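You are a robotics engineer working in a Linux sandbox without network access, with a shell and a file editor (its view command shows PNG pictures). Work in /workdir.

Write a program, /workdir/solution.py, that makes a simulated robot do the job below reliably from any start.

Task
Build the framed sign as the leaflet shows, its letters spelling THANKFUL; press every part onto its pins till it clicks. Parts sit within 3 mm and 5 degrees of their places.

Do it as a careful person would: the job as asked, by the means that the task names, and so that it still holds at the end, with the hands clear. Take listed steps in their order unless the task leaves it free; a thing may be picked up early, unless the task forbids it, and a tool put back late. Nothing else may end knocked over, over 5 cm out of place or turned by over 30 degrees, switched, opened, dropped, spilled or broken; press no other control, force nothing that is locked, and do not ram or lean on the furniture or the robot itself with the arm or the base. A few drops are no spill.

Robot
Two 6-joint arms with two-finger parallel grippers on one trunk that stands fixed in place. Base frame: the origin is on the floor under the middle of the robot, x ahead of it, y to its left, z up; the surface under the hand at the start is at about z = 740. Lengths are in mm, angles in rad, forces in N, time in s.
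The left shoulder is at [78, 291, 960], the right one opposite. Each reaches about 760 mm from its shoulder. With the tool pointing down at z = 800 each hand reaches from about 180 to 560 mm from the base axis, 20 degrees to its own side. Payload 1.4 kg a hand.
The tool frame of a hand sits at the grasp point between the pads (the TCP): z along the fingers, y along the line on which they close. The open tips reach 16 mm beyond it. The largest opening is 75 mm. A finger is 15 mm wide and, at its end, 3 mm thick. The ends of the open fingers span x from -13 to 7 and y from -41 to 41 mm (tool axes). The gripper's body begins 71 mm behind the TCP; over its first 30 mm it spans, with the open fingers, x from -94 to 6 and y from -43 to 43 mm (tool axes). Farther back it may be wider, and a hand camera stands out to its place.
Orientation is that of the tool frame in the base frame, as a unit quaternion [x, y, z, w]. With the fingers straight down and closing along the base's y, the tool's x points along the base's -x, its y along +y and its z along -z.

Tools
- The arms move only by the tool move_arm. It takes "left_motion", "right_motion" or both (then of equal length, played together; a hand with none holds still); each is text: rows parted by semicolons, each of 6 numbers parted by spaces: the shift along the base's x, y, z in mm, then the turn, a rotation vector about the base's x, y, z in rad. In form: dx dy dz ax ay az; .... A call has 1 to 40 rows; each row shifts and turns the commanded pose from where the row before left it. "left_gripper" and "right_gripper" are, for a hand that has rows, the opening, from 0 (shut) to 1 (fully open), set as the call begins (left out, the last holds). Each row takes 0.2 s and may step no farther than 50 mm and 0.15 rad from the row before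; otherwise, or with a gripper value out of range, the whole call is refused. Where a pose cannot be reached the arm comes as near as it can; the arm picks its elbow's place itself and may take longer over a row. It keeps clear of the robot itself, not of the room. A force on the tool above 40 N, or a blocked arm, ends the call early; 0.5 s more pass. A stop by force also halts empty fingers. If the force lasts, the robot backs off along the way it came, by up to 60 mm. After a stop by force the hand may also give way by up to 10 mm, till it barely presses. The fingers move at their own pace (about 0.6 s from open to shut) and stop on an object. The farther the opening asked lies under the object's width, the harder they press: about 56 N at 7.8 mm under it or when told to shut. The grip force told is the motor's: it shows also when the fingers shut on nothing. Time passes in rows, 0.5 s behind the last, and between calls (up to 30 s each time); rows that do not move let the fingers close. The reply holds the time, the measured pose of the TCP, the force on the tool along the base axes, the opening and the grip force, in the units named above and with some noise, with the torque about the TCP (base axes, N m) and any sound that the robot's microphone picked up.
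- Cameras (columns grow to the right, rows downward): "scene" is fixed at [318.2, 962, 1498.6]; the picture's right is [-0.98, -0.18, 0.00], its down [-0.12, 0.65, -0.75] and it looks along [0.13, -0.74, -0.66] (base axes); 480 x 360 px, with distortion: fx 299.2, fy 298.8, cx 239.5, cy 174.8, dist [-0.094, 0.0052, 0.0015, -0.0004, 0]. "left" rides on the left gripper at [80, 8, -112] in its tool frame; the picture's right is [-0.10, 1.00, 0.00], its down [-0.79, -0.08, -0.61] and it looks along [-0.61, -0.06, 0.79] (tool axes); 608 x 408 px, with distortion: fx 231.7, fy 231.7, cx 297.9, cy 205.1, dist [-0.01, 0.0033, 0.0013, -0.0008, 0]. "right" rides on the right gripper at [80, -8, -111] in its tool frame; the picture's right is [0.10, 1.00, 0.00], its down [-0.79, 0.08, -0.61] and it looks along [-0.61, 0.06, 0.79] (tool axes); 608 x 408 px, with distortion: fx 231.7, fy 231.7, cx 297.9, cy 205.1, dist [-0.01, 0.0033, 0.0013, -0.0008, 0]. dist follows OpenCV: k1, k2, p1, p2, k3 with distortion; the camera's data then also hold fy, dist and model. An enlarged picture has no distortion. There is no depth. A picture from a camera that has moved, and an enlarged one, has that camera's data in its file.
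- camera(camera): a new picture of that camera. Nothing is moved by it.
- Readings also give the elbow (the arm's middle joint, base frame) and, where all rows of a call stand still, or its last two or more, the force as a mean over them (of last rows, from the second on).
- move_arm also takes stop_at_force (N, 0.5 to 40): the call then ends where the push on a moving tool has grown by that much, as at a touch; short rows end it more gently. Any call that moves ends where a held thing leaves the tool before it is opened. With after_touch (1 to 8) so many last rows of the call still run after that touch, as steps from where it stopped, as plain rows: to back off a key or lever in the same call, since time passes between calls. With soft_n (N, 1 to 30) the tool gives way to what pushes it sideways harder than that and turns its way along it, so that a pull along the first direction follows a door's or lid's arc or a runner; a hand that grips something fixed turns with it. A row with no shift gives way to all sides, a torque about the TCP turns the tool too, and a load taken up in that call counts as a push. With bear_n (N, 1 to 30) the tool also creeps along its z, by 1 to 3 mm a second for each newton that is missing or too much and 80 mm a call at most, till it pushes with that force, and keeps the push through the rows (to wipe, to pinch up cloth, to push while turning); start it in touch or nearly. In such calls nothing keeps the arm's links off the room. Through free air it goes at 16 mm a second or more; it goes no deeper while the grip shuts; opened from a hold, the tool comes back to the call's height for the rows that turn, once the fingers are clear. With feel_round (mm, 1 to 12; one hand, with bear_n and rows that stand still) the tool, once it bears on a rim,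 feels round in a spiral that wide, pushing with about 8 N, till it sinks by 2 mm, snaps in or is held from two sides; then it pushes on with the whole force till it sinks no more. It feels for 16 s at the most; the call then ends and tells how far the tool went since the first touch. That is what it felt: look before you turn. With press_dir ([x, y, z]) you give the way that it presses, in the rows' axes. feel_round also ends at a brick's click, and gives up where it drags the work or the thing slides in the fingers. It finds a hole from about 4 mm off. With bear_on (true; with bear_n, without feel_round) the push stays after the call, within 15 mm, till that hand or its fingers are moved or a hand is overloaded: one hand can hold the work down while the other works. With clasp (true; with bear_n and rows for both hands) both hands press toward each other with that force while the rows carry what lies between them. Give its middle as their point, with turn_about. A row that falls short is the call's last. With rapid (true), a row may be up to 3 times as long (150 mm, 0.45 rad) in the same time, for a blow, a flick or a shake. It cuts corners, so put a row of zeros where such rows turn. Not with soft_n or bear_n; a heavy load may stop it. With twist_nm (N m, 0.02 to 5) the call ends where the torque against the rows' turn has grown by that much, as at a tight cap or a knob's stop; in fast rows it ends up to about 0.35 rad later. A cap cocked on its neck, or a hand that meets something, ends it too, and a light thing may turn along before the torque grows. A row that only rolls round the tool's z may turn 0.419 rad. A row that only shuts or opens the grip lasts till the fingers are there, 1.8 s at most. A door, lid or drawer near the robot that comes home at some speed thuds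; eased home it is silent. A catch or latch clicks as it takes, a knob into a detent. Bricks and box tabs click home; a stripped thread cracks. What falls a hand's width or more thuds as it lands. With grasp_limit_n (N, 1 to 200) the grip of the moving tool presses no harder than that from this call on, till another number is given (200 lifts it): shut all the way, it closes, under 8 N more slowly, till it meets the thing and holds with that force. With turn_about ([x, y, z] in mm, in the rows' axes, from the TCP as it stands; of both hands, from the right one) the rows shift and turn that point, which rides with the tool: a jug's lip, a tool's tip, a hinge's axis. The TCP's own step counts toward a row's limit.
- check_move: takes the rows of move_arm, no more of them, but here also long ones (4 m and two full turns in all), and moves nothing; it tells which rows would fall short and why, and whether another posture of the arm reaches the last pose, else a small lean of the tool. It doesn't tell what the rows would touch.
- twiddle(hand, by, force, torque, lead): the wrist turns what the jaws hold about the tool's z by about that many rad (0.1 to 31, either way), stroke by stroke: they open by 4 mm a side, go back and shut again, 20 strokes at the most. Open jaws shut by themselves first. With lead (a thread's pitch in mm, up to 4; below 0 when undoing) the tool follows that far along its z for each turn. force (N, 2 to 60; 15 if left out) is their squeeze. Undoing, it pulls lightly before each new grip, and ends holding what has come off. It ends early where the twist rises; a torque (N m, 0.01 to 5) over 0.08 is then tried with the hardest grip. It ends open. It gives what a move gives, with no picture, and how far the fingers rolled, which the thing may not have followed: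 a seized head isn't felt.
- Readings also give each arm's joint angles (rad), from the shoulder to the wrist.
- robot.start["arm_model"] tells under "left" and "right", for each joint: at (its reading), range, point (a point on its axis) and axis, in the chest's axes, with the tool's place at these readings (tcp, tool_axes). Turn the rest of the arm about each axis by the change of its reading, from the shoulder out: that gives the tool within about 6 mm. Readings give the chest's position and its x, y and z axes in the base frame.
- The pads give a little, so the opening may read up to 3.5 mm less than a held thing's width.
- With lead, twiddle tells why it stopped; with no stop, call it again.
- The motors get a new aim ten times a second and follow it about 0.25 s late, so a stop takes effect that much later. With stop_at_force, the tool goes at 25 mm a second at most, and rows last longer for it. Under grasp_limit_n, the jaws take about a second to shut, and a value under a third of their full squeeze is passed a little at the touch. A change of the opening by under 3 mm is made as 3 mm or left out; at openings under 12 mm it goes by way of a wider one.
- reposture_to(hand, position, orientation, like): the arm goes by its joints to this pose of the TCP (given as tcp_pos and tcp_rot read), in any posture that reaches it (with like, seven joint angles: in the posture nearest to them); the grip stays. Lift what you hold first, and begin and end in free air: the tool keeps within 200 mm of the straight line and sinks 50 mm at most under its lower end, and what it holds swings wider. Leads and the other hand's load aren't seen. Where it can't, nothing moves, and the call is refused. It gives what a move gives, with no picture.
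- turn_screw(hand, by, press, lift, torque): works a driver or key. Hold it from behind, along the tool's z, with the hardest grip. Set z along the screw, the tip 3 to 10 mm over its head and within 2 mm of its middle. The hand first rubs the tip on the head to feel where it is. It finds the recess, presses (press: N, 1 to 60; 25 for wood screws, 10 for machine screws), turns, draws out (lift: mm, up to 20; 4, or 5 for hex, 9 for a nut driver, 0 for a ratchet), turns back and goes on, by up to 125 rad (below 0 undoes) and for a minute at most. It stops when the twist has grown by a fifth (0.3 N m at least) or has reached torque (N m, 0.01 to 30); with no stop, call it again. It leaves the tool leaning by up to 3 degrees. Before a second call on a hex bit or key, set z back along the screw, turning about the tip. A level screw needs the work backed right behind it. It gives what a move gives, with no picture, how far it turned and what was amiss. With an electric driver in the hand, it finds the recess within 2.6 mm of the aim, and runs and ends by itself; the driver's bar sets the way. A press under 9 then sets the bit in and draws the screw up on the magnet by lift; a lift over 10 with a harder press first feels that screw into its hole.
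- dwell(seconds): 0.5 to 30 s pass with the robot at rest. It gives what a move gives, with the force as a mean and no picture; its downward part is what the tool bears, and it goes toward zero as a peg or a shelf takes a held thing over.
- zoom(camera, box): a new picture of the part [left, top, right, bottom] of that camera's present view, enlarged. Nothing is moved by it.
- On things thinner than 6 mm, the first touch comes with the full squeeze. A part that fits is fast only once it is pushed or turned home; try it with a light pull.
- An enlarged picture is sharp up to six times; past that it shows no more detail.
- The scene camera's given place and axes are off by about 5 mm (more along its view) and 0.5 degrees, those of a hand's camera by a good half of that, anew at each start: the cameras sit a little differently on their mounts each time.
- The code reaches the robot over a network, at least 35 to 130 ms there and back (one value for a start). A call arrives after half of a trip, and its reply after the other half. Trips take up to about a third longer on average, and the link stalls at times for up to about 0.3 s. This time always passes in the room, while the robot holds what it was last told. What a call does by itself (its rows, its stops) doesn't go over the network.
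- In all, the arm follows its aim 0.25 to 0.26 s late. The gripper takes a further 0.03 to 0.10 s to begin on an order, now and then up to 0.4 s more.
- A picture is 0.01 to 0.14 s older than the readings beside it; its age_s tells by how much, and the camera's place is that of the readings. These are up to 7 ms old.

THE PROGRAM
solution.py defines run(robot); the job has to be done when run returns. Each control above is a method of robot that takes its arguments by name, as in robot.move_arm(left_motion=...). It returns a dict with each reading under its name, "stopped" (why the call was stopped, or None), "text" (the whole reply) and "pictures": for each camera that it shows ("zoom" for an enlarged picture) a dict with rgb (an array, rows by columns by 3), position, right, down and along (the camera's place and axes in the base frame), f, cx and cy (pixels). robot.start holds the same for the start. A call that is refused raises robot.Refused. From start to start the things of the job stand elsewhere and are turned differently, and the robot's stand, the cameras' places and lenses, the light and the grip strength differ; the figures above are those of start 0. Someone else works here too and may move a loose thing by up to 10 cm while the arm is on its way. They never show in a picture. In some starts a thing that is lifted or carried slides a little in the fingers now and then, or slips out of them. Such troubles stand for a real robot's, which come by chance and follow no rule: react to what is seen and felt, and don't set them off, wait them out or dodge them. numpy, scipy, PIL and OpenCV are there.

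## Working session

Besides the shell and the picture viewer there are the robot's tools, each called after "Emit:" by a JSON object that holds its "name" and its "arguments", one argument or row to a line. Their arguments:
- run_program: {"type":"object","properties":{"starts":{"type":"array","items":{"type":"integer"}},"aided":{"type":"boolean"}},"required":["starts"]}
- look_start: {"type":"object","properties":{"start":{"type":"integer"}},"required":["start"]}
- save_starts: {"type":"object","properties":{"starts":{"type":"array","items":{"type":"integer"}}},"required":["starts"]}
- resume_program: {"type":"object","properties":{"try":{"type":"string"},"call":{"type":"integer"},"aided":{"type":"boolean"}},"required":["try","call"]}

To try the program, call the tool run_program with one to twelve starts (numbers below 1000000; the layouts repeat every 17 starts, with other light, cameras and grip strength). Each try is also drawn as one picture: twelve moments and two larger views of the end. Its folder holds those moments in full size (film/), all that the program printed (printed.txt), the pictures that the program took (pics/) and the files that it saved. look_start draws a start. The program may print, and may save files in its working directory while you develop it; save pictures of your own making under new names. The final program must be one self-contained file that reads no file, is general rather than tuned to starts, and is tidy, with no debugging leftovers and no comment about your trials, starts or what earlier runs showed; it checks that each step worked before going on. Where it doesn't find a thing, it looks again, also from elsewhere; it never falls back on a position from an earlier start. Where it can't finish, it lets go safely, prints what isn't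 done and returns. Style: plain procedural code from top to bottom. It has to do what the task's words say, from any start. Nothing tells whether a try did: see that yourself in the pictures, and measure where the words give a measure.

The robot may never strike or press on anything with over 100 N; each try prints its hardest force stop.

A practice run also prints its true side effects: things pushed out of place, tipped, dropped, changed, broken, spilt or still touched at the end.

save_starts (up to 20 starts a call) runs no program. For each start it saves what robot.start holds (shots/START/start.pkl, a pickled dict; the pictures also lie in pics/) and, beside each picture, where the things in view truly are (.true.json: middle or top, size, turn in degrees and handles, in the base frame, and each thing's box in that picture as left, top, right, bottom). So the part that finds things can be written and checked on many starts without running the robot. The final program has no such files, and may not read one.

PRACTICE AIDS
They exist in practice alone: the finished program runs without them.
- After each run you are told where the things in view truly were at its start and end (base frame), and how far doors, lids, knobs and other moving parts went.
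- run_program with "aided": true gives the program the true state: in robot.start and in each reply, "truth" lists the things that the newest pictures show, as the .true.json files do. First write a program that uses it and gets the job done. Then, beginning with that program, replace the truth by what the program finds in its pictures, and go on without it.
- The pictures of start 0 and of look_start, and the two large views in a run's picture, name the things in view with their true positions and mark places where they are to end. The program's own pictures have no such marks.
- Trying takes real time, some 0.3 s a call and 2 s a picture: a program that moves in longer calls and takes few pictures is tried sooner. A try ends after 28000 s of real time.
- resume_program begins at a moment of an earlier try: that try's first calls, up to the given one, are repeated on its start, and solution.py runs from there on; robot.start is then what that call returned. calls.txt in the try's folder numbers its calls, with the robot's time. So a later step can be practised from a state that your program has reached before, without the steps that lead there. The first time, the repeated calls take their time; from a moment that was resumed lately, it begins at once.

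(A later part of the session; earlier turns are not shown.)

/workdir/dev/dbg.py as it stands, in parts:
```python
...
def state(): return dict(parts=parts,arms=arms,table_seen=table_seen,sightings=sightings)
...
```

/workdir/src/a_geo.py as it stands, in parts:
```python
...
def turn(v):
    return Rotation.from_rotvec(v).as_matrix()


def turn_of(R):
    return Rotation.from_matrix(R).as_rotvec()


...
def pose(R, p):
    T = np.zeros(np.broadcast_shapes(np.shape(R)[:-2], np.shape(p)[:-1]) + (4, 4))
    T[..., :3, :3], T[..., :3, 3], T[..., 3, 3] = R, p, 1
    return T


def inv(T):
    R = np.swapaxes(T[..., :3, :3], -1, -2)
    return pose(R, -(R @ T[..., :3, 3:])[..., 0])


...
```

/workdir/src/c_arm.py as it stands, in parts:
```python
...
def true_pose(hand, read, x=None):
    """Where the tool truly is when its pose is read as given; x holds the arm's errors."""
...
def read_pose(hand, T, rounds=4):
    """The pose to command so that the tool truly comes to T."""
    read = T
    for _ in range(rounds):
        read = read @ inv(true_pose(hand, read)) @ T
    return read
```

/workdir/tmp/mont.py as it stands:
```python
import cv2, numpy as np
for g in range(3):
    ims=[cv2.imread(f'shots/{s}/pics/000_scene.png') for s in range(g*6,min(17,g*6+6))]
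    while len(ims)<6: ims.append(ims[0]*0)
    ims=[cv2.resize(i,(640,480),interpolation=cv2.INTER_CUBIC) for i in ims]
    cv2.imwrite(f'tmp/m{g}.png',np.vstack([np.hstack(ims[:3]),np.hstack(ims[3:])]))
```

```bash
cd /workdir && cat src/f_see.py src/g_find.py dev/dbg.py dev/t2.py
```

```text
# ---------------------------------------------------------------- cameras and their calibration

parts = []
sightings = []
MAP_LOW, MAP_STEP = np.array([100.0, -900]), 5.0
table_seen = np.zeros((360, 180), np.int8)


def camera_pose(data):
    u, _, v = np.linalg.svd(np.array([data['right'], data['down'], data['along']]).T)
    return pose(u @ v, data['position'])


def hull_mask(picture, bodies, grow):
    mask = np.zeros(picture['pixels'].shape[:2], np.uint8)
    for X in bodies:
        uv, depth = project(picture, X)
        if depth.min() > 5:
            outline = cv2.convexHull(np.round(np.clip(uv, -2e4, 2e4)).astype(np.int32))
            cv2.fillPoly(mask, [outline], 1)
            cv2.polylines(mask, [outline], True, 1, int(2 * grow) + 1)
    return mask > 0


def aim(picture):
    """Set the picture's camera pose and gripper mask from the present calibration."""
    hand = picture['hand']
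    picture['T'] = arms[hand]['mount']
    fingers = [body * (1, s, 1) + (0, s * picture['gap'] / 2, 0) for body in FINGER_BODIES for s in (-1, 1)]
    picture['mask'] = hull_mask(picture, fingers + [HOUSING], 2 + picture['f'] / 170)
    picture['tool'] = true_pose(hand, picture['read'])
    picture['T'] = picture['tool'] @ arms[hand]['mount']
    return picture


def snap(hand, points=None, border=8):
    """A picture of the whole view, or enlarged so that it just holds the given points."""
    arm = arms[hand]
    size, low, high = arm['size'], np.zeros(2), arm['size']
    if points is not None:
        uv = project(dict(arm['lens'], T=tool_pose(hand) @ arm['mount']), points)[0]
        low, high = np.clip(uv.min(0) - border, 0, size), np.clip(uv.max(0) + border, 0, size)
    half = size / 2 * np.clip(((high - low) / size).max(), 1 / 6, 1)
    middle = np.clip((low + high) / 2, half, size - half)
    data = robot.zoom(camera=hand, box=[int(round(v)) for v in (*(middle - half), *(middle + half))])['pictures']['zoom']
    camera = camera_pose(data)
    arm['shots'] += 1
    if arm['shots'] < 25:
        arm['told mount'] = blend(arm['told mount'], inv(arm['read']) @ camera, 1 / arm['shots'])
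    return aim(dict(hand=hand, pixels=data['rgb'].astype(np.float32), f=data['f'], c=np.array([data['cx'], data['cy']]),
                    read=camera @ inv(arm['told mount']), gap=arm['gap']))


def fingers_model(T, picture, spacing=7.0):
    rows = []
    for s in (-1, 1):
        line = place(T, FINGER_EDGE * (1, s, 1) + (0, s * picture['gap'] / 2, 0))
        for a, b in zip(line, line[1:]):
            count = max(int(norm(b - a) * picture['f'] / 150 / spacing), 2)
            rows.append(np.c_[a + np.outer(np.arange(count) + .5, b - a) / count,
                              np.tile((b - a) / norm(b - a), (count, 1)), np.zeros((count, 2))])
    S = np.vstack(rows)
    return S[in_view(picture, S[:, :3])]


def calibrate_mount(hand):
    """Find how the camera truly sits, from how it sees the open fingers."""
    arm = arms[hand]
    corners = np.array([(x, y, z) for x, z in ((14, 24), (-12, -16)) for y in (-50, 50)], float)
    picture = snap(hand, place(tool_pose(hand), corners))
    picture.update(T=arm['mount'], mask=np.zeros_like(picture['mask']))
    ray = -arm['mount'][:3, 3] / norm(arm['mount'][:3, 3])
    found = max((fit(fingers_model, pose(np.eye(3), ray * depth), [2.5, 2.5, 2.5, .005, .005, .005], [picture],
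                     arm['mount'][:3, 3]) for depth in (-6, 0, 6)), key=lambda f: f['score'])
    found = fit(fingers_model, found['T'], [1, 1, 1, .002, .002, .002], [picture], np.zeros(3))
    if found['score'] > .75:
        arm['mount'] = inv(found['T']) @ arm['mount']
    return found['score'] > .75


def blueness(picture):
    """How blue each pixel is next to the table: 0 on the table, about -0.4 on grey and white things."""
    smooth = cv2.GaussianBlur(picture['pixels'], (0, 0), .6 + picture['f'] / 2000) + 3
    blue = np.log(smooth[..., 2] / smooth[..., 0])
    arm = arms[picture['hand']]
    if 'table blue' not in arm:
        arm['table blue'] = np.median(blue[blue > np.percentile(blue, 92) - .12])
    return blue - arm['table blue']


def on_plane(picture, uv, T):
    """Where the pixels' rays meet the xy plane of the frame T, in that frame."""
    camera = inv(T) @ picture['T']
    rays = np.c_[(uv - picture['c']) / picture['f'], np.ones(len(uv))] @ camera[:3, :3].T
    return camera[:2, 3] + rays[:, :2] * (camera[2, 3] / np.maximum(-rays[:, 2:], .05))


def note_sighting(part, found, picture):
    """Keep a fit of a part that lies flat on the table as evidence for the arm's calibration."""
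    lever = np.eye(6)
    lever[:3, 3:] = np.cross(np.eye(3), found['pivot'] - picture['T'][:3, 3]).T
    play = lever @ np.diag(np.square([.4, .4, .4, .002, .002, .003])) @ lever.T
    covariance = np.linalg.inv(found['information'] + np.diag([1e-4] * 3 + [1] * 3)) + play
    sightings.append(dict(hand=picture['hand'], read=picture['read'], part=part,
                          seen=inv(picture['tool']) @ found['T'], pivot=place(inv(found['T']), found['pivot']),
                          weight=np.linalg.cholesky(np.linalg.inv(covariance)).T))


def calibrate_arms():
    """Adjust both arms' errors and the parts' places so that all sightings agree."""
    seen = [part for part in parts if any(s['part'] is part for s in sightings)]
    which = np.array([[s['part'] is part for part in seen].index(True) for s in sightings])
    hands, read, relative, pivot, weight = (np.array([s[key] for s in sightings])
                                            for key in ('hand', 'read', 'seen', 'pivot', 'weight'))
    usual = {hand: np.array([around_base(hand, 380, b, 850) for b in (-.5, .5)]) for hand in HANDS}
    count = len(ERROR_SPREAD)

    def misfit(x):
        T, lying = np.empty_like(read), flat(*x[2 * count:].reshape(-1, 3).T)[which]
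        priors = [x[:2 * count]]
        for hand, error in zip(HANDS, x[:2 * count].reshape(2, -1) * ERROR_SPREAD):
            mine = hands == hand
            true = true_pose(hand, np.concatenate([usual[hand], read[mine]]), error)
            T[mine] = true[2:] @ relative[mine]
            priors.append((true[:2, :3, 3] - usual[hand][:, :3, 3]).mean(0) / 4)
        miss = np.c_[((T - lying) @ np.c_[pivot, np.ones(len(T))][..., None])[:, :3, 0],
                     turn_of(T[:, :3, :3] @ np.swapaxes(lying[:, :3, :3], 1, 2))]
        return (weight @ miss[..., None])[..., 0], np.concatenate(priors)

    def residuals(x, trust):
        miss, priors = misfit(x)
        return np.r_[(miss * trust).ravel(), priors]

    x = np.concatenate([arms[hand]['error'] / np.maximum(ERROR_SPREAD, 1e-9) for hand in HANDS]
                       + [[*part['T'][:2, 3], yaw_of(part['T'])] for part in seen])
    trust = np.ones((len(sightings), 1))
    for _ in range(3):
        x = least_squares(residuals, x, args=(trust,), max_nfev=2, method='trf', x_scale='jac').x
        trust = 1 / np.sqrt(1 + (norm(misfit(x)[0])[:, None] / 4) ** 2)
    for hand, error in zip(HANDS, x[:2 * count].reshape(2, -1) * ERROR_SPREAD):
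        arms[hand]['error'] = error
    for part, lying in zip(seen, x[2 * count:].reshape(-1, 3)):
        part['T'] = flat(*lying)
    return norm(misfit(x)[0])


def viewpoints(hand, target, distance):
    """Tool poses from which the hand's camera sees the target clear of the fingers, best first."""
    to_target = target[:2] - BASE[hand][:2]
    heading, steep, far, tilt = (g.ravel() for g in np.meshgrid(
        np.arctan2(to_target[1], to_target[0]) + np.linspace(-1.8, 1.8, 13), np.radians([82, 72, 62, 53, 45, 38, 32]),
        distance * np.array([.85, 1, 1.2, 1.5, 1.9, 2.4]), [-.15, 0, .15, .3, .5, .7]))
    T = downward(np.zeros(3), heading, tilt)
    ray = np.c_[np.cos(heading) * np.cos(steep), np.sin(heading) * np.cos(steep), -np.sin(steep)]
    T[:, :3, 3] = target - far[:, None] * ray - T[:, :3, :3] @ arms[hand]['mount'][:3, 3]
    above_axis = np.arccos(arms[hand]['mount'][2, 2]) + tilt - (np.pi / 2 - steep)
    good = (above_axis > .24) & (above_axis < .5) & (T[:, 2, 3] > TABLE + 85) & (margin(hand, T) > 10) \
        & (T[:, 0, 3] > 215) & (T[:, 0, 3] < 600)
    cost = 1.5 * np.abs(np.log(far / distance)) + 3 * (1 - np.sin(steep)) + .1 * np.abs(joints(hand, T)[0][:, 5])
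    return T[good][np.argsort(cost[good])]


def another_view(views, used):
    """The first of the views whose camera looks from clearly elsewhere than in those used."""
    for T in views:
        if all(norm(offset(T, U) * (1, 1, 1, 200, 200, 200)) > 130 for U in used):
            used.append(T)
            return T


def nearer_hand(xy):
    return 'left' if xy[1] > 0 else 'right'


# ---------------------------------------------------------------- finding the parts

SMALL = [kind for kind, shape in SHAPES.items() if shape['radius'] < 60]
LARGE = [kind for kind in SHAPES if kind not in SMALL]
WORK_LOW, WORK_HIGH = np.array([165, -850]), np.array([880, 730])


def items_of(part):
    """The part as a rigid group; the board with all that sits on it."""
    if part['kind'] != 'board':
        return [(part['kind'], EYE)]
    return [('board', EYE)] + [(other['kind'], other['seat']) for other in parts if other['seat'] is not None]


def loose_parts():
    return [part for part in parts if part['seat'] is None and part['T'] is not None]


def standing(*left_out):
    """Kind and pose of all that is known to stand on the table."""
    return [(kind, part['T'] @ T) for part in loose_parts() if not any(part is other for other in left_out)
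            for kind, T in items_of(part)]


def layers(kind, T):
    """The part's outlines at several heights, to draw its silhouette from."""
    shape = SHAPES[kind]
    return [[place(T, np.c_[loop, np.full(len(loop), z)]) for loop in shape['loops']]
            for z in np.linspace(0, shape['h'], int(shape['h'] / 3) + 2)]


def silhouette(picture, items):
    mask = np.zeros(picture['mask'].shape, np.uint8)
    for kind, T in items:
        if project(picture, place(T, SHAPES[kind]['box']))[1].min() > 10:
            for layer in layers(kind, T):
                cv2.fillPoly(mask, [np.round(project(picture, X)[0] * 8).astype(np.int32) for X in layer], 1, shift=3)
    return mask


def close_ups(hand, kind, T, border=8):
    """Enlarged pictures of a part: one of a small part, one of each end of a large one."""
    box = SHAPES[kind]['box']
    if kind in SMALL:
        return [snap(hand, place(T, box), border)]
    return [snap(hand, place(T, np.c_[np.clip(s * box[:, 0], 45, None) * s, box[:, 1:]]), border) for s in (-1, 1)]


def outline_matches(picture, evidence, kinds, middle, extent):
    """(quality, kind, pose) of the best fits of the kinds' silhouettes to the evidence: 1 thing, -1 table."""
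    radius = max(SHAPES[kind]['radius'] for kind in kinds)
    step = 1.25 if radius < 60 else 3.0
    half = int((max(extent, radius) + radius * .3 + 25) / step)
    grid = np.stack(np.meshgrid(*[np.arange(-half, half + 1) * step] * 2), -1) + middle
    uv, depth = project(picture, np.dstack([grid, np.full(grid.shape[:2], TABLE)]))
    top_view = cv2.remap(evidence, uv.astype(np.float32), None, cv2.INTER_LINEAR) * (depth > 20)
    matches = []
    for kind in kinds:
        turns = np.radians(np.arange(0, 360, 10) if kind in SMALL else np.arange(0, 180, 2.5))
        best = []
        for yaw in turns:
            outlines = [[(on_plane(picture, project(picture, X)[0], flat(*middle))) / step for X in layer]
                        for layer in layers(kind, flat(*middle, yaw))]
            points = np.vstack([layer[0] for layer in outlines])
            corner = np.floor(points.min(0)) - 3
            size = (points.max(0) - corner + 4).astype(int)
            if size.max() > 2 * half:
                continue
            inside = np.zeros(size[::-1], np.uint8)
            for layer in outlines:
                cv2.fillPoly(inside, [np.round((X - corner) * 8).astype(np.int32) for X in layer], 1, shift=3)
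            ring = cv2.dilate(inside, np.ones((5, 5))) - inside
            response = cv2.matchTemplate(top_view, np.float32(inside / inside.sum() - ring / ring.sum()), cv2.TM_CCORR)
            _, quality, _, at = cv2.minMaxLoc(response)
            best.append((quality / 2, kind, flat(*(middle + (at - corner - half) * step), yaw)))
        best.sort(key=lambda match: -match[0])
        distinct = []
        for match in best:
            if len(distinct) < 2 and all(abs(wrap(yaw_of(match[2]) - yaw_of(d[2]))) > .5 for d in distinct):
                distinct.append(match)
        matches += distinct
    return sorted(matches, key=lambda match: -match[0])


def best_fit(guesses, pictures, spread, others):
    """The (kind, pose) guess that fits the pictures best, with its lead over the best different one."""
    fits = []
    for kind, T in guesses:
        items = items_of(parts[0]) if kind == 'board' else [(kind, EYE)]
        found = fit(solid(items, others), T, spread, pictures)
        fits.append(dict(found, kind=kind, merit=found['score'] + (.3 if kind in SMALL else 1) * found['marks']))
    best = max(fits, key=lambda f: f['merit'])
    rivals = [f['merit'] for f in fits if f['kind'] != best['kind']
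              or best['kind'] not in REVERSIBLE and abs(wrap(yaw_of(f['T']) - yaw_of(best['T']))) > .5]
    return dict(best, lead=best['merit'] - max(rivals, default=0))


def evidence_in(picture):
    """1 where the picture shows something unknown, -1 where it shows the table, else 0."""
    known = cv2.dilate(silhouette(picture, standing()), np.ones((3, 3))) > 0
    thing = np.clip((-.19 - blueness(picture)) / .1, -1, 1)
    return np.where(picture['mask'] | known & (thing > 0), 0, thing).astype(np.float32)


def identify(picture, blob):
    """Which part the blob (its pixels) is, as a fit; None if no part fits it well."""
    hand = picture['hand']
    xy = on_plane(picture, blob, flat(0, 0, 0, TABLE + 5))
    middle, extent = (xy.min(0) + xy.max(0)) / 2, (xy.max(0) - xy.min(0)).max() / 2
    if extent < 72:
        pictures = [snap(hand, np.c_[xy, np.full(len(xy), TABLE + 5)], 10)]
        matches = outline_matches(pictures[0], evidence_in(pictures[0]), SMALL, middle, extent)
        guesses = [match[1:] for match in matches[:7] if match[0] > max(.4, matches[0][0] - .2)]
    else:
        kinds = ['top plank', 'long rail', 'short rail'] + ['board'] * (parts[0]['T'] is None)
        matches = [match for match in outline_matches(picture, evidence_in(picture), kinds, middle, extent)
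                   if match[0] > .45 and in_view(picture, place(match[2], SHAPES[match[1]]['box']), 1).sum() > 5]
        if not matches:
            return None
        _, kind, T = matches[0]
        pictures = close_ups(hand, kind, T)
        alike = ['top plank', 'bottom plank', 'word plank'] if kind == 'top plank' else [kind]
        guesses = [(k, T @ flat(0, 0, a, 0)) for k in alike for a in ((0,) if k in REVERSIBLE else (0, np.pi))]
        guesses += [match[1:] for match in matches[1:] if match[0] > matches[0][0] - .15 and match[1] in REVERSIBLE]
    if guesses:
        spread = [2, 2, 1.5, .006, .006, .07] if extent < 72 else [4, 4, 2, .006, .006, .025]
        found = best_fit(guesses, pictures, spread, standing())
        whole = in_view(picture, place(found['T'], SHAPES[found['kind']]['box']), 1).sum() > 5
        if whole and found['score'] > .62 and found['marks'] > .35 and found['lead'] > .1:
            return dict(found, picture=pictures[0])


def record(found):
    """Enter a part that was identified; one that was known elsewhere has been moved."""
    same = [part for part in parts if part['kind'] == found['kind'] and part['seat'] is None]
    if not same:
        return None
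    part = min(same, key=lambda p: 30 if p['T'] is None else norm(p['T'][:2, 3] - found['T'][:2, 3]))
    forget(part)
    part['T'] = levelled(found['T'])
    note_sighting(part, found, found['picture'])
    return part


def forget(part):
    if part['T'] is not None:
        part['last'] = part['T'][:3, 3]
    part['T'] = None
    sightings[:] = [s for s in sightings if s['part'] is not part]


def take_stock(hand):
    """One wide picture: forget parts that have gone, identify new ones, and map where the table lies open."""
    picture = snap(hand)
    eye, thing = picture['T'][:3, 3], blueness(picture) < -.19
    for part in loose_parts():
        core = (cv2.erode(silhouette(picture, [(part['kind'], part['T'])]), np.ones((3, 3))) > 0) & ~picture['mask']
        if core.sum() > 60 and thing[core].mean() < .8 and norm(part['T'][:2, 3] - eye[:2]) < 2 * (eye[2] - TABLE):
            forget(part)
    rows, columns = picture['mask'].shape
    uv = np.stack(np.meshgrid(np.arange(columns), np.arange(rows)), -1)
    xy = on_plane(picture, uv.reshape(-1, 2), flat(0, 0)).reshape(uv.shape)
    near = (norm(xy - eye[:2]) < 1.9 * (eye[2] - TABLE)) & (xy > WORK_LOW).all(2) & (xy < WORK_HIGH).all(2)
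    area = (norm(np.dstack([xy - eye[:2], np.full(xy.shape[:2], eye[2] - TABLE)])) / picture['f']) ** 2
    tried, unknown = np.zeros_like(near), []
    while any(part['T'] is None and part['seat'] is None for part in parts):
        known = cv2.dilate(silhouette(picture, standing()), np.ones((5, 5))) > 0
        fresh = cv2.morphologyEx(np.uint8(thing & near & ~picture['mask'] & ~known), cv2.MORPH_OPEN, np.ones((2, 2)))
        count, labels = cv2.connectedComponents(fresh)
        blobs = [blob for blob in (labels == i for i in range(1, count)) if area[blob].sum() > 300 and not tried[blob].all()]
        if not blobs:
            break
        blob = min(blobs, key=lambda b: area[b].sum())
        cut = (cv2.dilate(np.uint8(blob), np.ones((5, 5))) > 0) & (picture['mask'] | ~near)
        cut_off = cut.any() or blob[[0, 1, -1]].any() or blob[:, [0, 1, -1]].any()
        found = None if cut_off and area[blob].sum() < 2500 else identify(picture, uv[blob])
        if found is None or record(found) is None:
            tried |= blob
            unknown.append(np.r_[xy[blob].mean(0), area[blob].sum()])
    cell = ((xy[near & ~thing & ~picture['mask']] - MAP_LOW) / MAP_STEP).astype(int)
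    table_seen[cell[:, 1], cell[:, 0]] = 1
    return picture, unknown


def measure(hand, part, spread=3.0):
    """Fit the part near where it is thought to lie, in close-ups from where the hand is."""
    pictures = close_ups(hand, part['kind'], part['T'], 5 + 2 * spread)
    found = fit(solid(items_of(part), standing(part)), part['T'],
                [spread, spread, spread / 2, .002 * spread, .002 * spread, spread / SHAPES[part['kind']]['radius']], pictures)
    return dict(found, picture=pictures[0]) if found['score'] > .55 and found['good'] > 30 else None


def board_outline(picture):
    """The bare board's pose from its warm-coloured outline, with the camera's pose still rough."""
    blue = blueness(picture)
    warm = cv2.morphologyEx(np.uint8((blue < -.65) & ~picture['mask']), cv2.MORPH_OPEN, np.ones((5, 5)))
    beside_table = cv2.dilate(np.uint8((blue > -.19) & ~picture['mask']), np.ones((7, 7)))
    half, best = SHAPES['board']['high'], None
    for contour in cv2.findContours(warm, cv2.RETR_EXTERNAL, cv2.CHAIN_APPROX_NONE)[0]:
        uv = contour[:, 0]
        rim = uv[beside_table[uv[:, 1], uv[:, 0]] > 0].astype(float)
        middle, size, angle = cv2.minAreaRect(np.float32(on_plane(picture, uv, flat(0, 0, 0, TABLE + 7))))
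        if len(rim) < 100 or min(size) < 120 or max(size) > 600 or not (150 < middle[0] < 750 and abs(middle[1]) < 500):
            continue
        guess = flat(*middle, np.radians(angle + 90 * (size[1] > size[0])), TABLE + 7)

        def distances(d):
            outside = (np.abs(on_plane(picture, rim, moved(guess, d, guess[:3, 3]))) - half).max(1)
            return np.r_[outside * np.sqrt(100 / len(rim)), d / (100, 100, 20, .07, .07, 1)]

        result = least_squares(distances, np.zeros(6), loss='soft_l1', x_scale=(1, 1, 1, .005, .005, .005))
        cover = (np.abs(distances(result.x)[:-6]) < 3 * np.sqrt(100 / len(rim))).mean()
        if cover > .7 and (best is None or cover * len(rim) > best[0]):
            best = cover * len(rim), moved(guess, result.x, guess[:3, 3]) @ flat(0, 0, 0, -7)


def calibrate_on_board(hand):
    """Learn the arm's errors from how its camera sees the board out of several postures."""
    board, used, views = parts[0], [], 0
    target = np.array([450, 0, TABLE]) if board['T'] is None else board['T'][:3, 3]
    for attempt in range(9):
        choices = viewpoints(hand, target, 370 if views < 3 else 260)
        view = another_view(choices, used)
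        bring(hand, choices[0] if view is None else view, gap=0)
        picture = snap(hand)
        rough = board_outline(picture)
        if rough is None:
            continue
        pictures = [picture] + close_ups(hand, 'board', rough)
        found = best_fit([('board', rough), ('board', rough @ flat(0, 0, np.pi, 0))], pictures,
                         [4, 4, 4, .015, .015, .015], ())
        target = np.r_[rough[:2, 3], TABLE]
        if found['score'] > .5 and found['lead'] > .08:
            if board['T'] is not None and views and norm(board['T'][:2, 3] - found['T'][:2, 3]) > 25:
                forget(board)
            if board['T'] is None:
                board['T'] = levelled(found['T'])
            note_sighting(board, found, picture)
            calibrate_arms()
            views += 1
            if views == 4:
                break
    return views > 1


SURVEY = [(260, .55, 985, 0), (450, .5, 940, .2), (450, -.05, 940, .2), (430, -.6, 940, .2), (260, -.5, 985, 0)]
SECOND_SURVEY = [(200, 0, 960, -.2), (350, -.9, 950, .1), (520, -.3, 930, .45), (520, .25, 930, .45), (350, .9, 950, .1)]


def missing():
    return [part for part in parts if part['T'] is None and part['seat'] is None]


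def survey(hand, views, calibrating=False):
    unknown = []
    for view in views:
        bring(hand, around_base(hand, *view), gap=0)
        known = loose_parts()
        picture, blobs = take_stock(hand)
        unknown += blobs
        if calibrating:
            for part in known:
                if part['T'] is not None and part['kind'] in LARGE \
                        and in_view(picture, place(part['T'], SHAPES[part['kind']]['box'])).all():
                    found = fit(solid(items_of(part), standing(part)), part['T'], [2, 2, 2, .006, .006, .008], [picture])
                    if found['score'] > .6:
                        note_sighting(part, found, picture)
            calibrate_arms()
        elif not missing():
            break
    return unknown


def look_at(target, used, distance=260):
    """Take stock round the target from a viewpoint not used yet."""
    hands = sorted(HANDS, key=lambda hand: hand != nearer_hand(target))
    for hand in hands:
        view = another_view(viewpoints(hand, np.r_[target[:2], TABLE], distance), used)
        if view is not None:
            bring(hand, view, gap=0)
            return take_stock(hand)[1]
    return []


def find_missing(unknown=()):
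    """Look for the parts whose place is unknown: where they last were, at unexplained blobs, then everywhere."""
    unknown = list(unknown)
    for part in missing():
        used = []
        for distance in (280, 330, 230):
            if part['T'] is None and part['last'] is not None:
                unknown += look_at(part['last'], used, distance + SHAPES[part['kind']]['radius'] / 3)
    for views in (None, SECOND_SURVEY, SURVEY):
        for hand in HANDS:
            if views and missing():
                unknown += survey(hand, views)
        visited = []
        for blob in sorted(unknown, key=lambda blob: -(blob[2] < 30000) * min(unknown_near(unknown, blob), 3)):
            explained = any(depth_in(SHAPES[kind], place(inv(T), np.r_[blob[:2], 0])[:2]) > -10 for kind, T in standing())
            if missing() and not explained and all(norm(blob[:2] - other) > 60 for other in visited):
                visited.append(blob[:2])
                look_at(blob, [], 240 if blob[2] < 2500 else 320)
        unknown = []
    return not missing()


def unknown_near(unknown, blob):
    return sum(norm(other[:2] - blob[:2]) < 25 for other in unknown)


def get_ready(the_robot):
    """Set up the state, calibrate cameras and arms, and find all parts."""
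    global robot
    robot = the_robot
    parts[:] = [dict(kind=kind, T=None, seat=None, last=None) for kind in KIT]
    sightings.clear()
    table_seen[:] = 0
    arms.update({hand: dict(error=np.zeros(len(ERROR_SPREAD)), parked=False, shots=0) for hand in HANDS})
    take_readings(robot.start)
    for hand, arm in arms.items():
        data = robot.start['pictures'][hand]
        arm['command'] = arm['read']
        arm['mount'] = arm['told mount'] = inv(arm['read']) @ camera_pose(data)
        arm['lens'] = dict(f=data['f'], c=np.array([data['cx'], data['cy']]))
        arm['size'] = np.array(data['rgb'].shape[1::-1], float)
    unknown = []
    for hand in HANDS:
        for bearing in (.3, -.2, .7, -.6):
            bring(hand, around_base(hand, 260, bearing, 960), gap=FULL_GAP)
            set_gap(hand, FULL_GAP)
            if calibrate_mount(hand):
                break
        if not calibrate_on_board(hand):
            return False
        unknown += survey(hand, SURVEY, True)
    return find_missing(unknown)


# ================================================================ development aids
import pickle, time, traceback, types
np.set_printoptions(precision=2, suppress=True, linewidth=200)
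LOG=[];DB={'n':0,'t':0.,'t0':time.time(),'truth':{},'lines':[]}
def say(*a):
    DB['lines'].append('%d t%.0f '%(DB['n'],DB['t'])+' '.join(('%.2f'%v if isinstance(v,float) else str(v)) for v in a))
    open('trace.txt','a').write(DB['lines'][-1]+'\n')
def spy(real):
    def method(n):
        def f(**k):
            r=getattr(real,n)(**k);DB['n']+=1;DB['t']=r.get('t',DB['t'])
            r2=dict(r);r2['pictures']={a:{**p,'rgb':cv2.imencode('.jpg',p['rgb'][:,:,::-1],[1,97,cv2.IMWRITE_JPEG_SAMPLING_FACTOR,cv2.IMWRITE_JPEG_SAMPLING_FACTOR_444])[1]} for a,p in r['pictures'].items()}
            LOG.append((n,k,r2))
            if 'truth' in r:DB['truth']=r['truth']
            if n!='zoom':
                extra=[l for l in r['text'].split('\n') if not l.startswith(('t:','left_','right_','chest','truth')) and l.strip()]
                if extra: say('   >>',' | '.join(extra)[:330])
            return r
        return f
    LOG.append(('start',{},{k:v for k,v in real.start.items()}))
    return types.SimpleNamespace(start=real.start,Refused=real.Refused,**{n:method(n) for n in ('move_arm','zoom','dwell','camera','check_move')})
def watch(name,fmt):
    f=globals()[name]
    def g(*a,**k):
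        r=f(*a,**k)
        try:say(name,*fmt(r,*a,**k))
        except Exception as e:say(name,'fmt error',repr(e))
        return r
    globals()[name]=g
def xyz(T): return None if T is None else '(%.1f %.1f %.1f %.1fd)'%(*T[:3,3],np.degrees(yaw_of(T)))
def six(d): return '[%.2f %.2f %.2f | %.2f %.2f %.2f]'%(*d[:3],*np.degrees(d[3:]))
def fs(f): return ('none',) if f is None else (f.get('kind',''),xyz(f['T']),'s%.2f m%.2f n%d'%(f['score'],f['marks'],f['count']),'lead %.2f'%f['lead'] if 'lead' in f else '')
def overlay(name,picture,items,others=()):
    im=np.ascontiguousarray((255*(picture['pixels'][:,:,::-1]/255)**.7).astype(np.uint8));im[picture['mask']]//=2
    S=solid(items,others)(EYE,picture,5.)
    for u,kd in zip(project(picture,S[:,:3])[0],S[:,6]):
        cv2.circle(im,tuple(np.round(u*16).astype(int)),11,[(0,0,255),(0,255,0),(255,0,255),(0,255,255),(0,128,255),(255,255,0)][int(kd)],-1,cv2.LINE_AA,4)
    cv2.imwrite('o%04d_%s.jpg'%(DB['n'],name),im)
def state(): return dict(parts=parts,arms=arms,table_seen=table_seen,sightings=sightings)
def dump():
    pickle.dump(LOG,open('log.pkl','wb'));pickle.dump(state(),open('state.pkl','wb'))
def guarded(f,real):
    try:f(spy(real))
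    except Exception:
        say(traceback.format_exc());print(traceback.format_exc()[-700:])
    dump();print('real %.0f s'%(time.time()-DB['t0']))
watch('calibrate_mount',lambda r,h:(h,r,six(offset(arms[h]['told mount'],arms[h]['mount']))))
watch('best_fit',lambda r,*a:fs(r))
watch('calibrate_arms',lambda r:(len(r),np.sort(r)[-4:],float(np.median(r))))
watch('take_stock',lambda r,h:(h,[p['kind'] for p in missing()],[b.round().tolist() for b in r[1]]))
watch('board_outline',lambda r,p:(xyz(r),))
def main(r):
    ok=get_ready(r);print(ok,[p['kind'] for p in missing()])
    for p in parts:say(p['kind'],xyz(p['T']))
    for h in HANDS:e=arms[h]['error'];say(h,np.degrees(e[:12]),six(e[12:18]),six(e[18:]))
def run(r): guarded(main,r)
```

```bash
cd /workdir && ls runs/011_start4 runs/011_start8; tail -40 runs/011_start4/trace.txt; echo; tail -40 runs/011_start8/trace.txt
```

```text
runs/011_start4:
calls.txt
film
film.png
log.pkl
pics
printed.txt
solution.py
state.pkl
trace.txt

runs/011_start8:
calls.txt
film
film.png
pics
printed.txt
solution.py
trace.txt
43 t25 calibrate_arms 9 [0.58 0.65 0.72 0.74] 0.52
44 t31    >> left joints allow a turn about the tool's z of: [2.094, -2.094]
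47 t31 best_fit long rail (470.6 401.1 741.6 93.4d) s0.93 m0.75 n411 lead 0.85
49 t31 best_fit top plank (671.5 -18.0 744.7 -90.4d) s0.60 m0.19 n554 lead 0.18
49 t31 take_stock left ['top plank', 'word plank', 'long rail', 'short rail', 'short rail', 'T', 'H', 'A', 'N', 'F', 'right sprig', 'heart'] [[678.0, -30.0, 24586.0], [799.0, 50.0, 28546.0], [629.0, 690.0, 40977.0]]
49 t31 calibrate_arms 11 [0.79 0.84 0.86 0.87] 0.57
50 t36    >> left joints allow a turn about the tool's z of: [2.094, -2.094]
51 t36 take_stock left ['top plank', 'word plank', 'long rail', 'short rail', 'short rail', 'T', 'H', 'A', 'N', 'F', 'right sprig', 'heart'] [[780.0, 201.0, 526.0], [406.0, 509.0, 9117.0], [370.0, 693.0, 36676.0]]
51 t36 calibrate_arms 11 [0.79 0.84 0.86 0.87] 0.57
52 t38    >> left joints allow a turn about the tool's z of: [2.094, -2.094]
55 t38 best_fit long rail (395.0 436.1 740.0 85.3d) s0.99 m0.97 n517 lead 1.96
56 t38 best_fit L (683.2 79.3 740.7 179.8d) s0.27 m0.00 n109 lead 0.04
58 t38 best_fit top plank (280.6 354.9 740.4 -92.9d) s1.00 m1.00 n368 lead 1.13
58 t38 take_stock left ['word plank', 'short rail', 'short rail', 'T', 'H', 'A', 'N', 'F', 'right sprig', 'heart'] [[679.0, 36.0, 16859.0], [781.0, 102.0, 19687.0], [306.0, 691.0, 36667.0]]
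58 t38 calibrate_arms 13 [0.85 0.88 0.9  0.95] 0.64
58 t38 Traceback (most recent call last):
  File "solution.py", line 1144, in guarded
    try:f(spy(real))
        ~^^^^^^^^^^^
  File "solution.py", line 1154, in main
    ok=get_ready(r);print(ok,[p['kind'] for p in missing()])
  File "solution.py", line 1092, in get_ready
    bring(hand, around_base(hand, 260, bearing, 960), gap=FULL_GAP)
    ~~~~~^^^^^^^^^^^^^^^^^^^^^^^^^^^^^^^^^^^^^^^^^^^^^^^^^^^^^^^^^^
  File "solution.py", line 584, in bring
    park(HANDS[hand == 'left'])
    ~~~~^^^^^^^^^^^^^^^^^^^^^^^
  File "solution.py", line 578, in park
    travel(hand, around_base(hand, 240, -.9, 950))
    ~~~~~~^^^^^^^^^^^^^^^^^^^^^^^^^^^^^^^^^^^^^^^^
  File "solution.py", line 563, in travel
    reply = send(hand, in_rows([arms[hand]['command'], *path], step), **options)
                       ~~~~~~~^^^^^^^^^^^^^^^^^^^^^^^^^^^^^^^^^^^^^^
  File "solution.py", line 514, in in_rows
    sizes = np.ones(count) if count < 3 else np.r_[.5, np.ones(count - 1), .5]
                                                       ~~~~~~~^^^^^^^^^^^
    a = empty(shape, dtype, order, device=device)
numpy._core._exceptions._ArrayMemoryError: Unable to allocate 3.12 TiB for an array with shape (429397595984,) and data type float64


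61 t77    >> right joints allow a turn about the tool's z of: [2.094, -2.094]
62 t77 calibrate_mount right True [5.85 -0.20 -6.53 | 0.25 -0.01 -0.11]
63 t80    >> right joints allow a turn about the tool's z of: [2.094, -2.094]
64 t80 board_outline (510.2 49.7 759.0 86.3d)
66 t80 best_fit board (509.5 49.4 759.4 -93.5d) s0.92 m0.75 n872 lead 0.48
66 t80 calibrate_arms 17 [1.01 1.05 1.13 1.17] 0.44
67 t82    >> right joints allow a turn about the tool's z of: [2.793, -1.396]
68 t82 board_outline (507.2 22.9 737.7 87.0d)
70 t82 best_fit board (506.2 18.8 740.0 -92.7d) s0.94 m0.75 n734 lead 0.39
70 t82 calibrate_arms 18 [1.01 1.04 1.13 1.21] 0.46
71 t86    >> right joints allow a turn about the tool's z of: [1.222, -2.967]
72 t86 board_outline (502.1 19.8 741.7 87.1d)
74 t86 best_fit board (502.2 20.1 742.1 -92.8d) s0.87 m0.69 n1004 lead 0.38
74 t86 calibrate_arms 19 [1.03 1.04 1.14 1.16] 0.54
75 t89    >> right joints allow a turn about the tool's z of: [1.92, -2.094]
76 t89 board_outline (505.3 17.9 740.5 87.0d)
78 t89 best_fit board (504.8 17.5 739.1 -92.8d) s0.96 m0.79 n739 lead 0.43
78 t89 calibrate_arms 20 [1.13 1.2  1.48 1.69] 0.64
79 t92    >> right joints allow a turn about the tool's z of: [2.094, -2.094]
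81 t92 best_fit N (425.3 -239.3 739.4 111.7d) s0.88 m1.00 n212 lead 0.07
82 t92 best_fit heart (739.5 -357.5 740.1 65.6d) s1.00 m1.00 n90 lead 1.03
83 t92 best_fit A (388.3 -435.1 739.0 -29.2d) s1.00 m1.00 n152 lead 1.30
85 t92 best_fit short rail (607.4 -317.5 742.3 89.3d) s0.59 m0.00 n331 lead 0.59
87 t92 best_fit short rail (610.8 -341.0 739.5 89.6d) s0.99 m1.00 n332 lead 1.99
87 t92 take_stock right ['short rail', 'N', 'L', 'right sprig'] [[581.0, -514.0, 762.0], [451.0, -508.0, 1302.0], [430.0, -239.0, 1821.0], [379.0, -359.0, 14919.0], [797.0, -226.0, 15805.0]]
87 t92 calibrate_arms 24 [1.14 1.14 1.45 2.01] 0.51
88 t97    >> right joints allow a turn about the tool's z of: [2.094, -2.094]
89 t97 take_stock right ['short rail', 'N', 'L', 'right sprig'] [[801.0, -160.0, 39697.0]]
89 t97 calibrate_arms 26 [1.13 1.17 1.37 2.06] 0.61
90 t100    >> right joints allow a turn about the tool's z of: [2.094, -2.094]
92 t100 best_fit L (581.3 -526.1 740.2 -90.9d) s1.00 m1.00 n160 lead 1.30
93 t100 best_fit L (472.1 -353.1 740.0 88.5d) s0.32 m0.00 n187 lead 0.06
93 t100 take_stock right ['short rail', 'N', 'right sprig'] [[440.0, -218.0, 349.0], [445.0, -241.0, 528.0], [458.0, -511.0, 695.0], [469.0, -358.0, 2778.0], [662.0, -742.0, 33031.0], [792.0, -88.0, 33773.0]]
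93 t100 calibrate_arms 29 [1.21 1.3  1.39 2.19] 0.57
94 t104    >> right joints allow a turn about the tool's z of: [2.094, -2.094]
96 t104 best_fit right sprig (429.7 -537.8 741.4 -139.2d) s0.99 m1.00 n412 lead 1.29
97 t104 best_fit F (475.3 -355.2 740.2 -91.3d) s0.28 m0.01 n180 lead 0.04
98 t104 best_fit F (726.6 -259.9 740.1 -88.5d) s0.19 m0.28 n122 lead 0.27
98 t104 take_stock right ['short rail', 'N'] [[467.0, -349.0, 6397.0], [773.0, -224.0, 16515.0], [355.0, -771.0, 86022.0]]
98 t104 calibrate_arms 30 [1.2  1.24 1.38 2.24] 0.70
```

```bash
cd /workdir && python - <<'E'
import pickle,numpy as np
s=pickle.load(open('runs/011_start4/state.pkl','rb'))
for h,a in s['arms'].items():
    R=a['command'][:3,:3];print(h,np.abs(R@R.T-np.eye(3)).max(),a['error'].round(3))
E
cat runs/011_start4/trace.txt | head -60
```

```text
left 1.7416401567214583 [-0.000e+00  9.000e-03 -4.000e-03 -9.000e-03  1.900e-02  4.800e-02
  0.000e+00 -8.000e-03  1.000e-03 -2.000e-03 -3.000e-03 -0.000e+00
 -4.686e+00 -4.747e+00 -1.254e+00 -0.000e+00 -2.300e-02 -0.000e+00
 -6.980e-01  5.330e-01  1.360e-01 -0.000e+00  2.000e-03 -0.000e+00]
right 4.618527782440651e-14 [-0.  0.  0. -0. -0. -0.  0. -0. -0. -0. -0. -0.  0. -0. -0. -0.  0. -0.
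 -0. -0.  0. -0.  0. -0.]
1 t2    >> right joints allow a turn about the tool's z of: [2.094, -2.094]
2 t4    >> left joints allow a turn about the tool's z of: [2.094, -2.094]
3 t5    >> left joints allow a turn about the tool's z of: [2.094, -2.094]
4 t5 calibrate_mount left True [-2.36 0.76 1.63 | -0.01 -0.01 -0.02]
5 t7    >> left joints allow a turn about the tool's z of: [2.094, -2.094]
6 t7 board_outline (507.5 -48.1 737.4 94.4d)
8 t7 best_fit board (507.6 -47.2 737.6 -85.8d) s0.88 m0.78 n854 lead 0.49
8 t7 calibrate_arms 1 [0.05] 0.05
9 t10    >> left joints allow a turn about the tool's z of: [1.222, -2.793]
10 t10 board_outline (518.5 -48.0 738.2 93.1d)
12 t10 best_fit board (517.8 -44.5 739.6 -87.1d) s0.95 m0.76 n720 lead 0.43
12 t10 calibrate_arms 2 [0.1 0.1] 0.10
13 t13    >> left joints allow a turn about the tool's z of: [2.967, -1.222]
14 t13 board_outline (515.9 -47.9 741.7 92.4d)
16 t13 best_fit board (517.2 -47.9 741.5 -87.6d) s0.88 m0.68 n1045 lead 0.40
16 t13 calibrate_arms 3 [0.39 0.44 0.79] 0.44
17 t16    >> left joints allow a turn about the tool's z of: [2.094, -1.92]
18 t16 board_outline (515.8 -47.9 742.1 92.1d)
20 t16 best_fit board (515.3 -47.6 741.0 -88.1d) s0.89 m0.69 n700 lead 0.45
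20 t16 calibrate_arms 4 [0.43 0.62 0.67 0.68] 0.64
21 t19    >> left joints allow a turn about the tool's z of: [2.094, -2.094]
23 t19 best_fit L (308.8 -305.6 739.7 161.0d) s0.98 m1.00 n109 lead 0.50
24 t19 best_fit N (339.9 -68.6 740.2 -104.9d) s0.89 m1.00 n186 lead 0.07
25 t19 best_fit K (329.5 -219.4 740.0 80.0d) s1.00 m1.00 n149 lead 0.52
26 t19 best_fit left sprig (318.7 40.7 740.9 -56.0d) s1.00 m1.00 n315 lead 0.79
28 t19 best_fit top plank (471.6 346.0 738.7 -86.6d) s0.29 m0.15 n412 lead 0.13
30 t19 best_fit short rail (394.4 385.1 738.8 85.3d) s0.83 m0.03 n339 lead 0.86
32 t19 best_fit bottom plank (559.9 322.2 739.9 -90.7d) s1.00 m1.00 n442 lead 1.06
34 t19 best_fit short rail (474.9 347.8 739.0 93.5d) s0.80 m0.06 n342 lead 0.86
34 t19 take_stock left ['top plank', 'word plank', 'long rail', 'long rail', 'short rail', 'short rail', 'T', 'H', 'A', 'N', 'F', 'U', 'right sprig', 'heart'] [[461.0, -327.0, 815.0], [686.0, 90.0, 1344.0], [344.0, -76.0, 1569.0], [325.0, -414.0, 1636.0], [792.0, 185.0, 1842.0], [285.0, 278.0, 17469.0], [404.0, 406.0, 20991.0], [483.0, 399.0, 24356.0]]
34 t19 calibrate_arms 8 [0.63 0.64 0.73 0.74] 0.56
35 t25    >> left joints allow a turn about the tool's z of: [2.094, -2.094]
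37 t25 best_fit U (463.4 -312.3 739.8 60.8d) s0.99 m1.00 n153 lead 0.67
38 t25 best_fit L (311.5 -301.3 739.7 161.2d) s0.96 m1.00 n125 lead 0.77
39 t25 best_fit heart (565.6 -301.6 740.1 69.8d) s0.20 m0.09 n103 lead 0.05
40 t25 best_fit N (342.1 -66.8 739.5 75.2d) s0.86 m1.00 n221 lead 0.06
41 t25 best_fit F (685.1 90.9 739.9 -89.5d) s0.29 m0.19 n178 lead 0.03
43 t25 best_fit short rail (766.8 100.7 741.7 83.0d) s0.35 m0.22 n378 lead 0.57
43 t25 take_stock left ['top plank', 'word plank', 'long rail', 'long rail', 'short rail', 'short rail', 'T', 'H', 'A', 'N', 'F', 'right sprig', 'heart'] [[499.0, 256.0, 343.0], [666.0, -191.0, 1308.0], [327.0, -398.0, 1847.0], [571.0, -337.0, 2559.0], [341.0, -72.0, 3723.0], [684.0, 52.0, 6180.0], [815.0, 106.0, 21661.0]]
43 t25 calibrate_arms 9 [0.58 0.65 0.72 0.74] 0.52
44 t31    >> left joints allow a turn about the tool's z of: [2.094, -2.094]
47 t31 best_fit long rail (470.6 401.1 741.6 93.4d) s0.93 m0.75 n411 lead 0.85
49 t31 best_fit top plank (671.5 -18.0 744.7 -90.4d) s0.60 m0.19 n554 lead 0.18
49 t31 take_stock left ['top plank', 'word plank', 'long rail', 'short rail', 'short rail', 'T', 'H', 'A', 'N', 'F', 'right sprig', 'heart'] [[678.0, -30.0, 24586.0], [799.0, 50.0, 28546.0], [629.0, 690.0, 40977.0]]
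49 t31 calibrate_arms 11 [0.79 0.84 0.86 0.87] 0.57
50 t36    >> left joints allow a turn about the tool's z of: [2.094, -2.094]
51 t36 take_stock left ['top plank', 'word plank', 'long rail', 'short rail', 'short rail', 'T', 'H', 'A', 'N', 'F', 'right sprig', 'heart'] [[780.0, 201.0, 526.0], [406.0, 509.0, 9117.0], [370.0, 693.0, 36676.0]]
51 t36 calibrate_arms 11 [0.79 0.84 0.86 0.87] 0.57
52 t38    >> left joints allow a turn about the tool's z of: [2.094, -2.094]
55 t38 best_fit long rail (395.0 436.1 740.0 85.3d) s0.99 m0.97 n517 lead 1.96
56 t38 best_fit L (683.2 79.3 740.7 179.8d) s0.27 m0.00 n109 lead 0.04
58 t38 best_fit top plank (280.6 354.9 740.4 -92.9d) s1.00 m1.00 n368 lead 1.13
58 t38 take_stock left ['word plank', 'short rail', 'short rail', 'T', 'H', 'A', 'N', 'F', 'right sprig', 'heart'] [[679.0, 36.0, 16859.0], [781.0, 102.0, 19687.0], [306.0, 691.0, 36667.0]]
58 t38 calibrate_arms 13 [0.85 0.88 0.9  0.95] 0.64
58 t38 Traceback (most recent call last):
  File "solution.py", line 1144, in guarded
    try:f(spy(real))
        ~^^^^^^^^^^^
  File "solution.py", line 1154, in main
    ok=get_ready(r);print(ok,[p['kind'] for p in missing()])
```

View /workdir/runs/011_start8/film.png

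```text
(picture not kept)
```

```bash
cd /workdir && python - <<'E'
s=open('src/c_arm.py').read()
s=s.replace("""        read = read @ inv(true_pose(hand, read)) @ T
    return read""","""        read = read @ inv(true_pose(hand, read)) @ T
        read = pose(turn(turn_of(read[..., :3, :3])), read[..., :3, 3])
    return read""")
open('src/c_arm.py','w').write(s)
s=open('dev/dbg.py').read()
s=s.replace("""'chest','truth'))""","""'chest','truth','left joints allow','right joints allow'))""")
open('dev/dbg.py','w').write(s)
E
cat > dev/replay.py <<'E'
"""Replay a logged run offline against the current code (valid while the same calls are made)."""
import pickle,cv2,types,numpy as np
def load(run):
    L=pickle.load(open('/workdir/runs/%s/log.pkl'%run,'rb'))
    return L
def dec(r):
    r=dict(r);r['pictures']={a:{**p,'rgb':(cv2.imdecode(p['rgb'],1)[:,:,::-1].copy() if p['rgb'].ndim<3 else p['rgb'])} for a,p in r['pictures'].items()};return r
def img(L,n):
    return list(dec(L[n][2])['pictures'].values())[0]['rgb'][:,:,::-1]
E
python - <<'E'
import sys;sys.path.insert(0,'/workdir/dev')
from replay import *;from mont import *
L=load('011_start4')
montage([img(L,n) for n in (24,40,48,49)],2,'/workdir/tmp/m.png',(608,410))
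E
```

```text
Traceback (most recent call last):
  File "<stdin>", line 4, in <module>
NameError: name 'montage' is not defined
```

View /workdir/tmp/m.png

```text
The path /workdir/tmp/m.png does not exist. Please provide a valid path.
```

```bash
cd /workdir && cat dev/mont.py; cat >> dev/mont.py <<'E'
def montage(ims,cols,fn,size=(608,410)):
    import cv2,numpy as np
    ims=[cv2.resize(np.ascontiguousarray(i),size,interpolation=cv2.INTER_AREA) for i in ims]
    while len(ims)%cols: ims.append(np.zeros_like(ims[0]))
    cv2.imwrite(fn,np.vstack([np.hstack(ims[i:i+cols]) for i in range(0,len(ims),cols)]))
E
python - <<'E'
import sys;sys.path.insert(0,'/workdir/dev')
from replay import *;from mont import *
L=load('011_start4')
montage([img(L,n) for n in (24,40,48,49)],2,'/workdir/tmp/m.png',(608,410))
E
```

```text
import cv2,numpy as np
def mont(ims,cols,fn,size=(608,408)):
    ims=[cv2.resize(i,size,interpolation=cv2.INTER_AREA if i.shape[1]>size[0] else cv2.INTER_CUBIC) for i in ims]
    while len(ims)%cols: ims.append(ims[0]*0)
    cv2.imwrite(fn,np.vstack([np.hstack(ims[i:i+cols]) for i in range(0,len(ims),cols)]))
```

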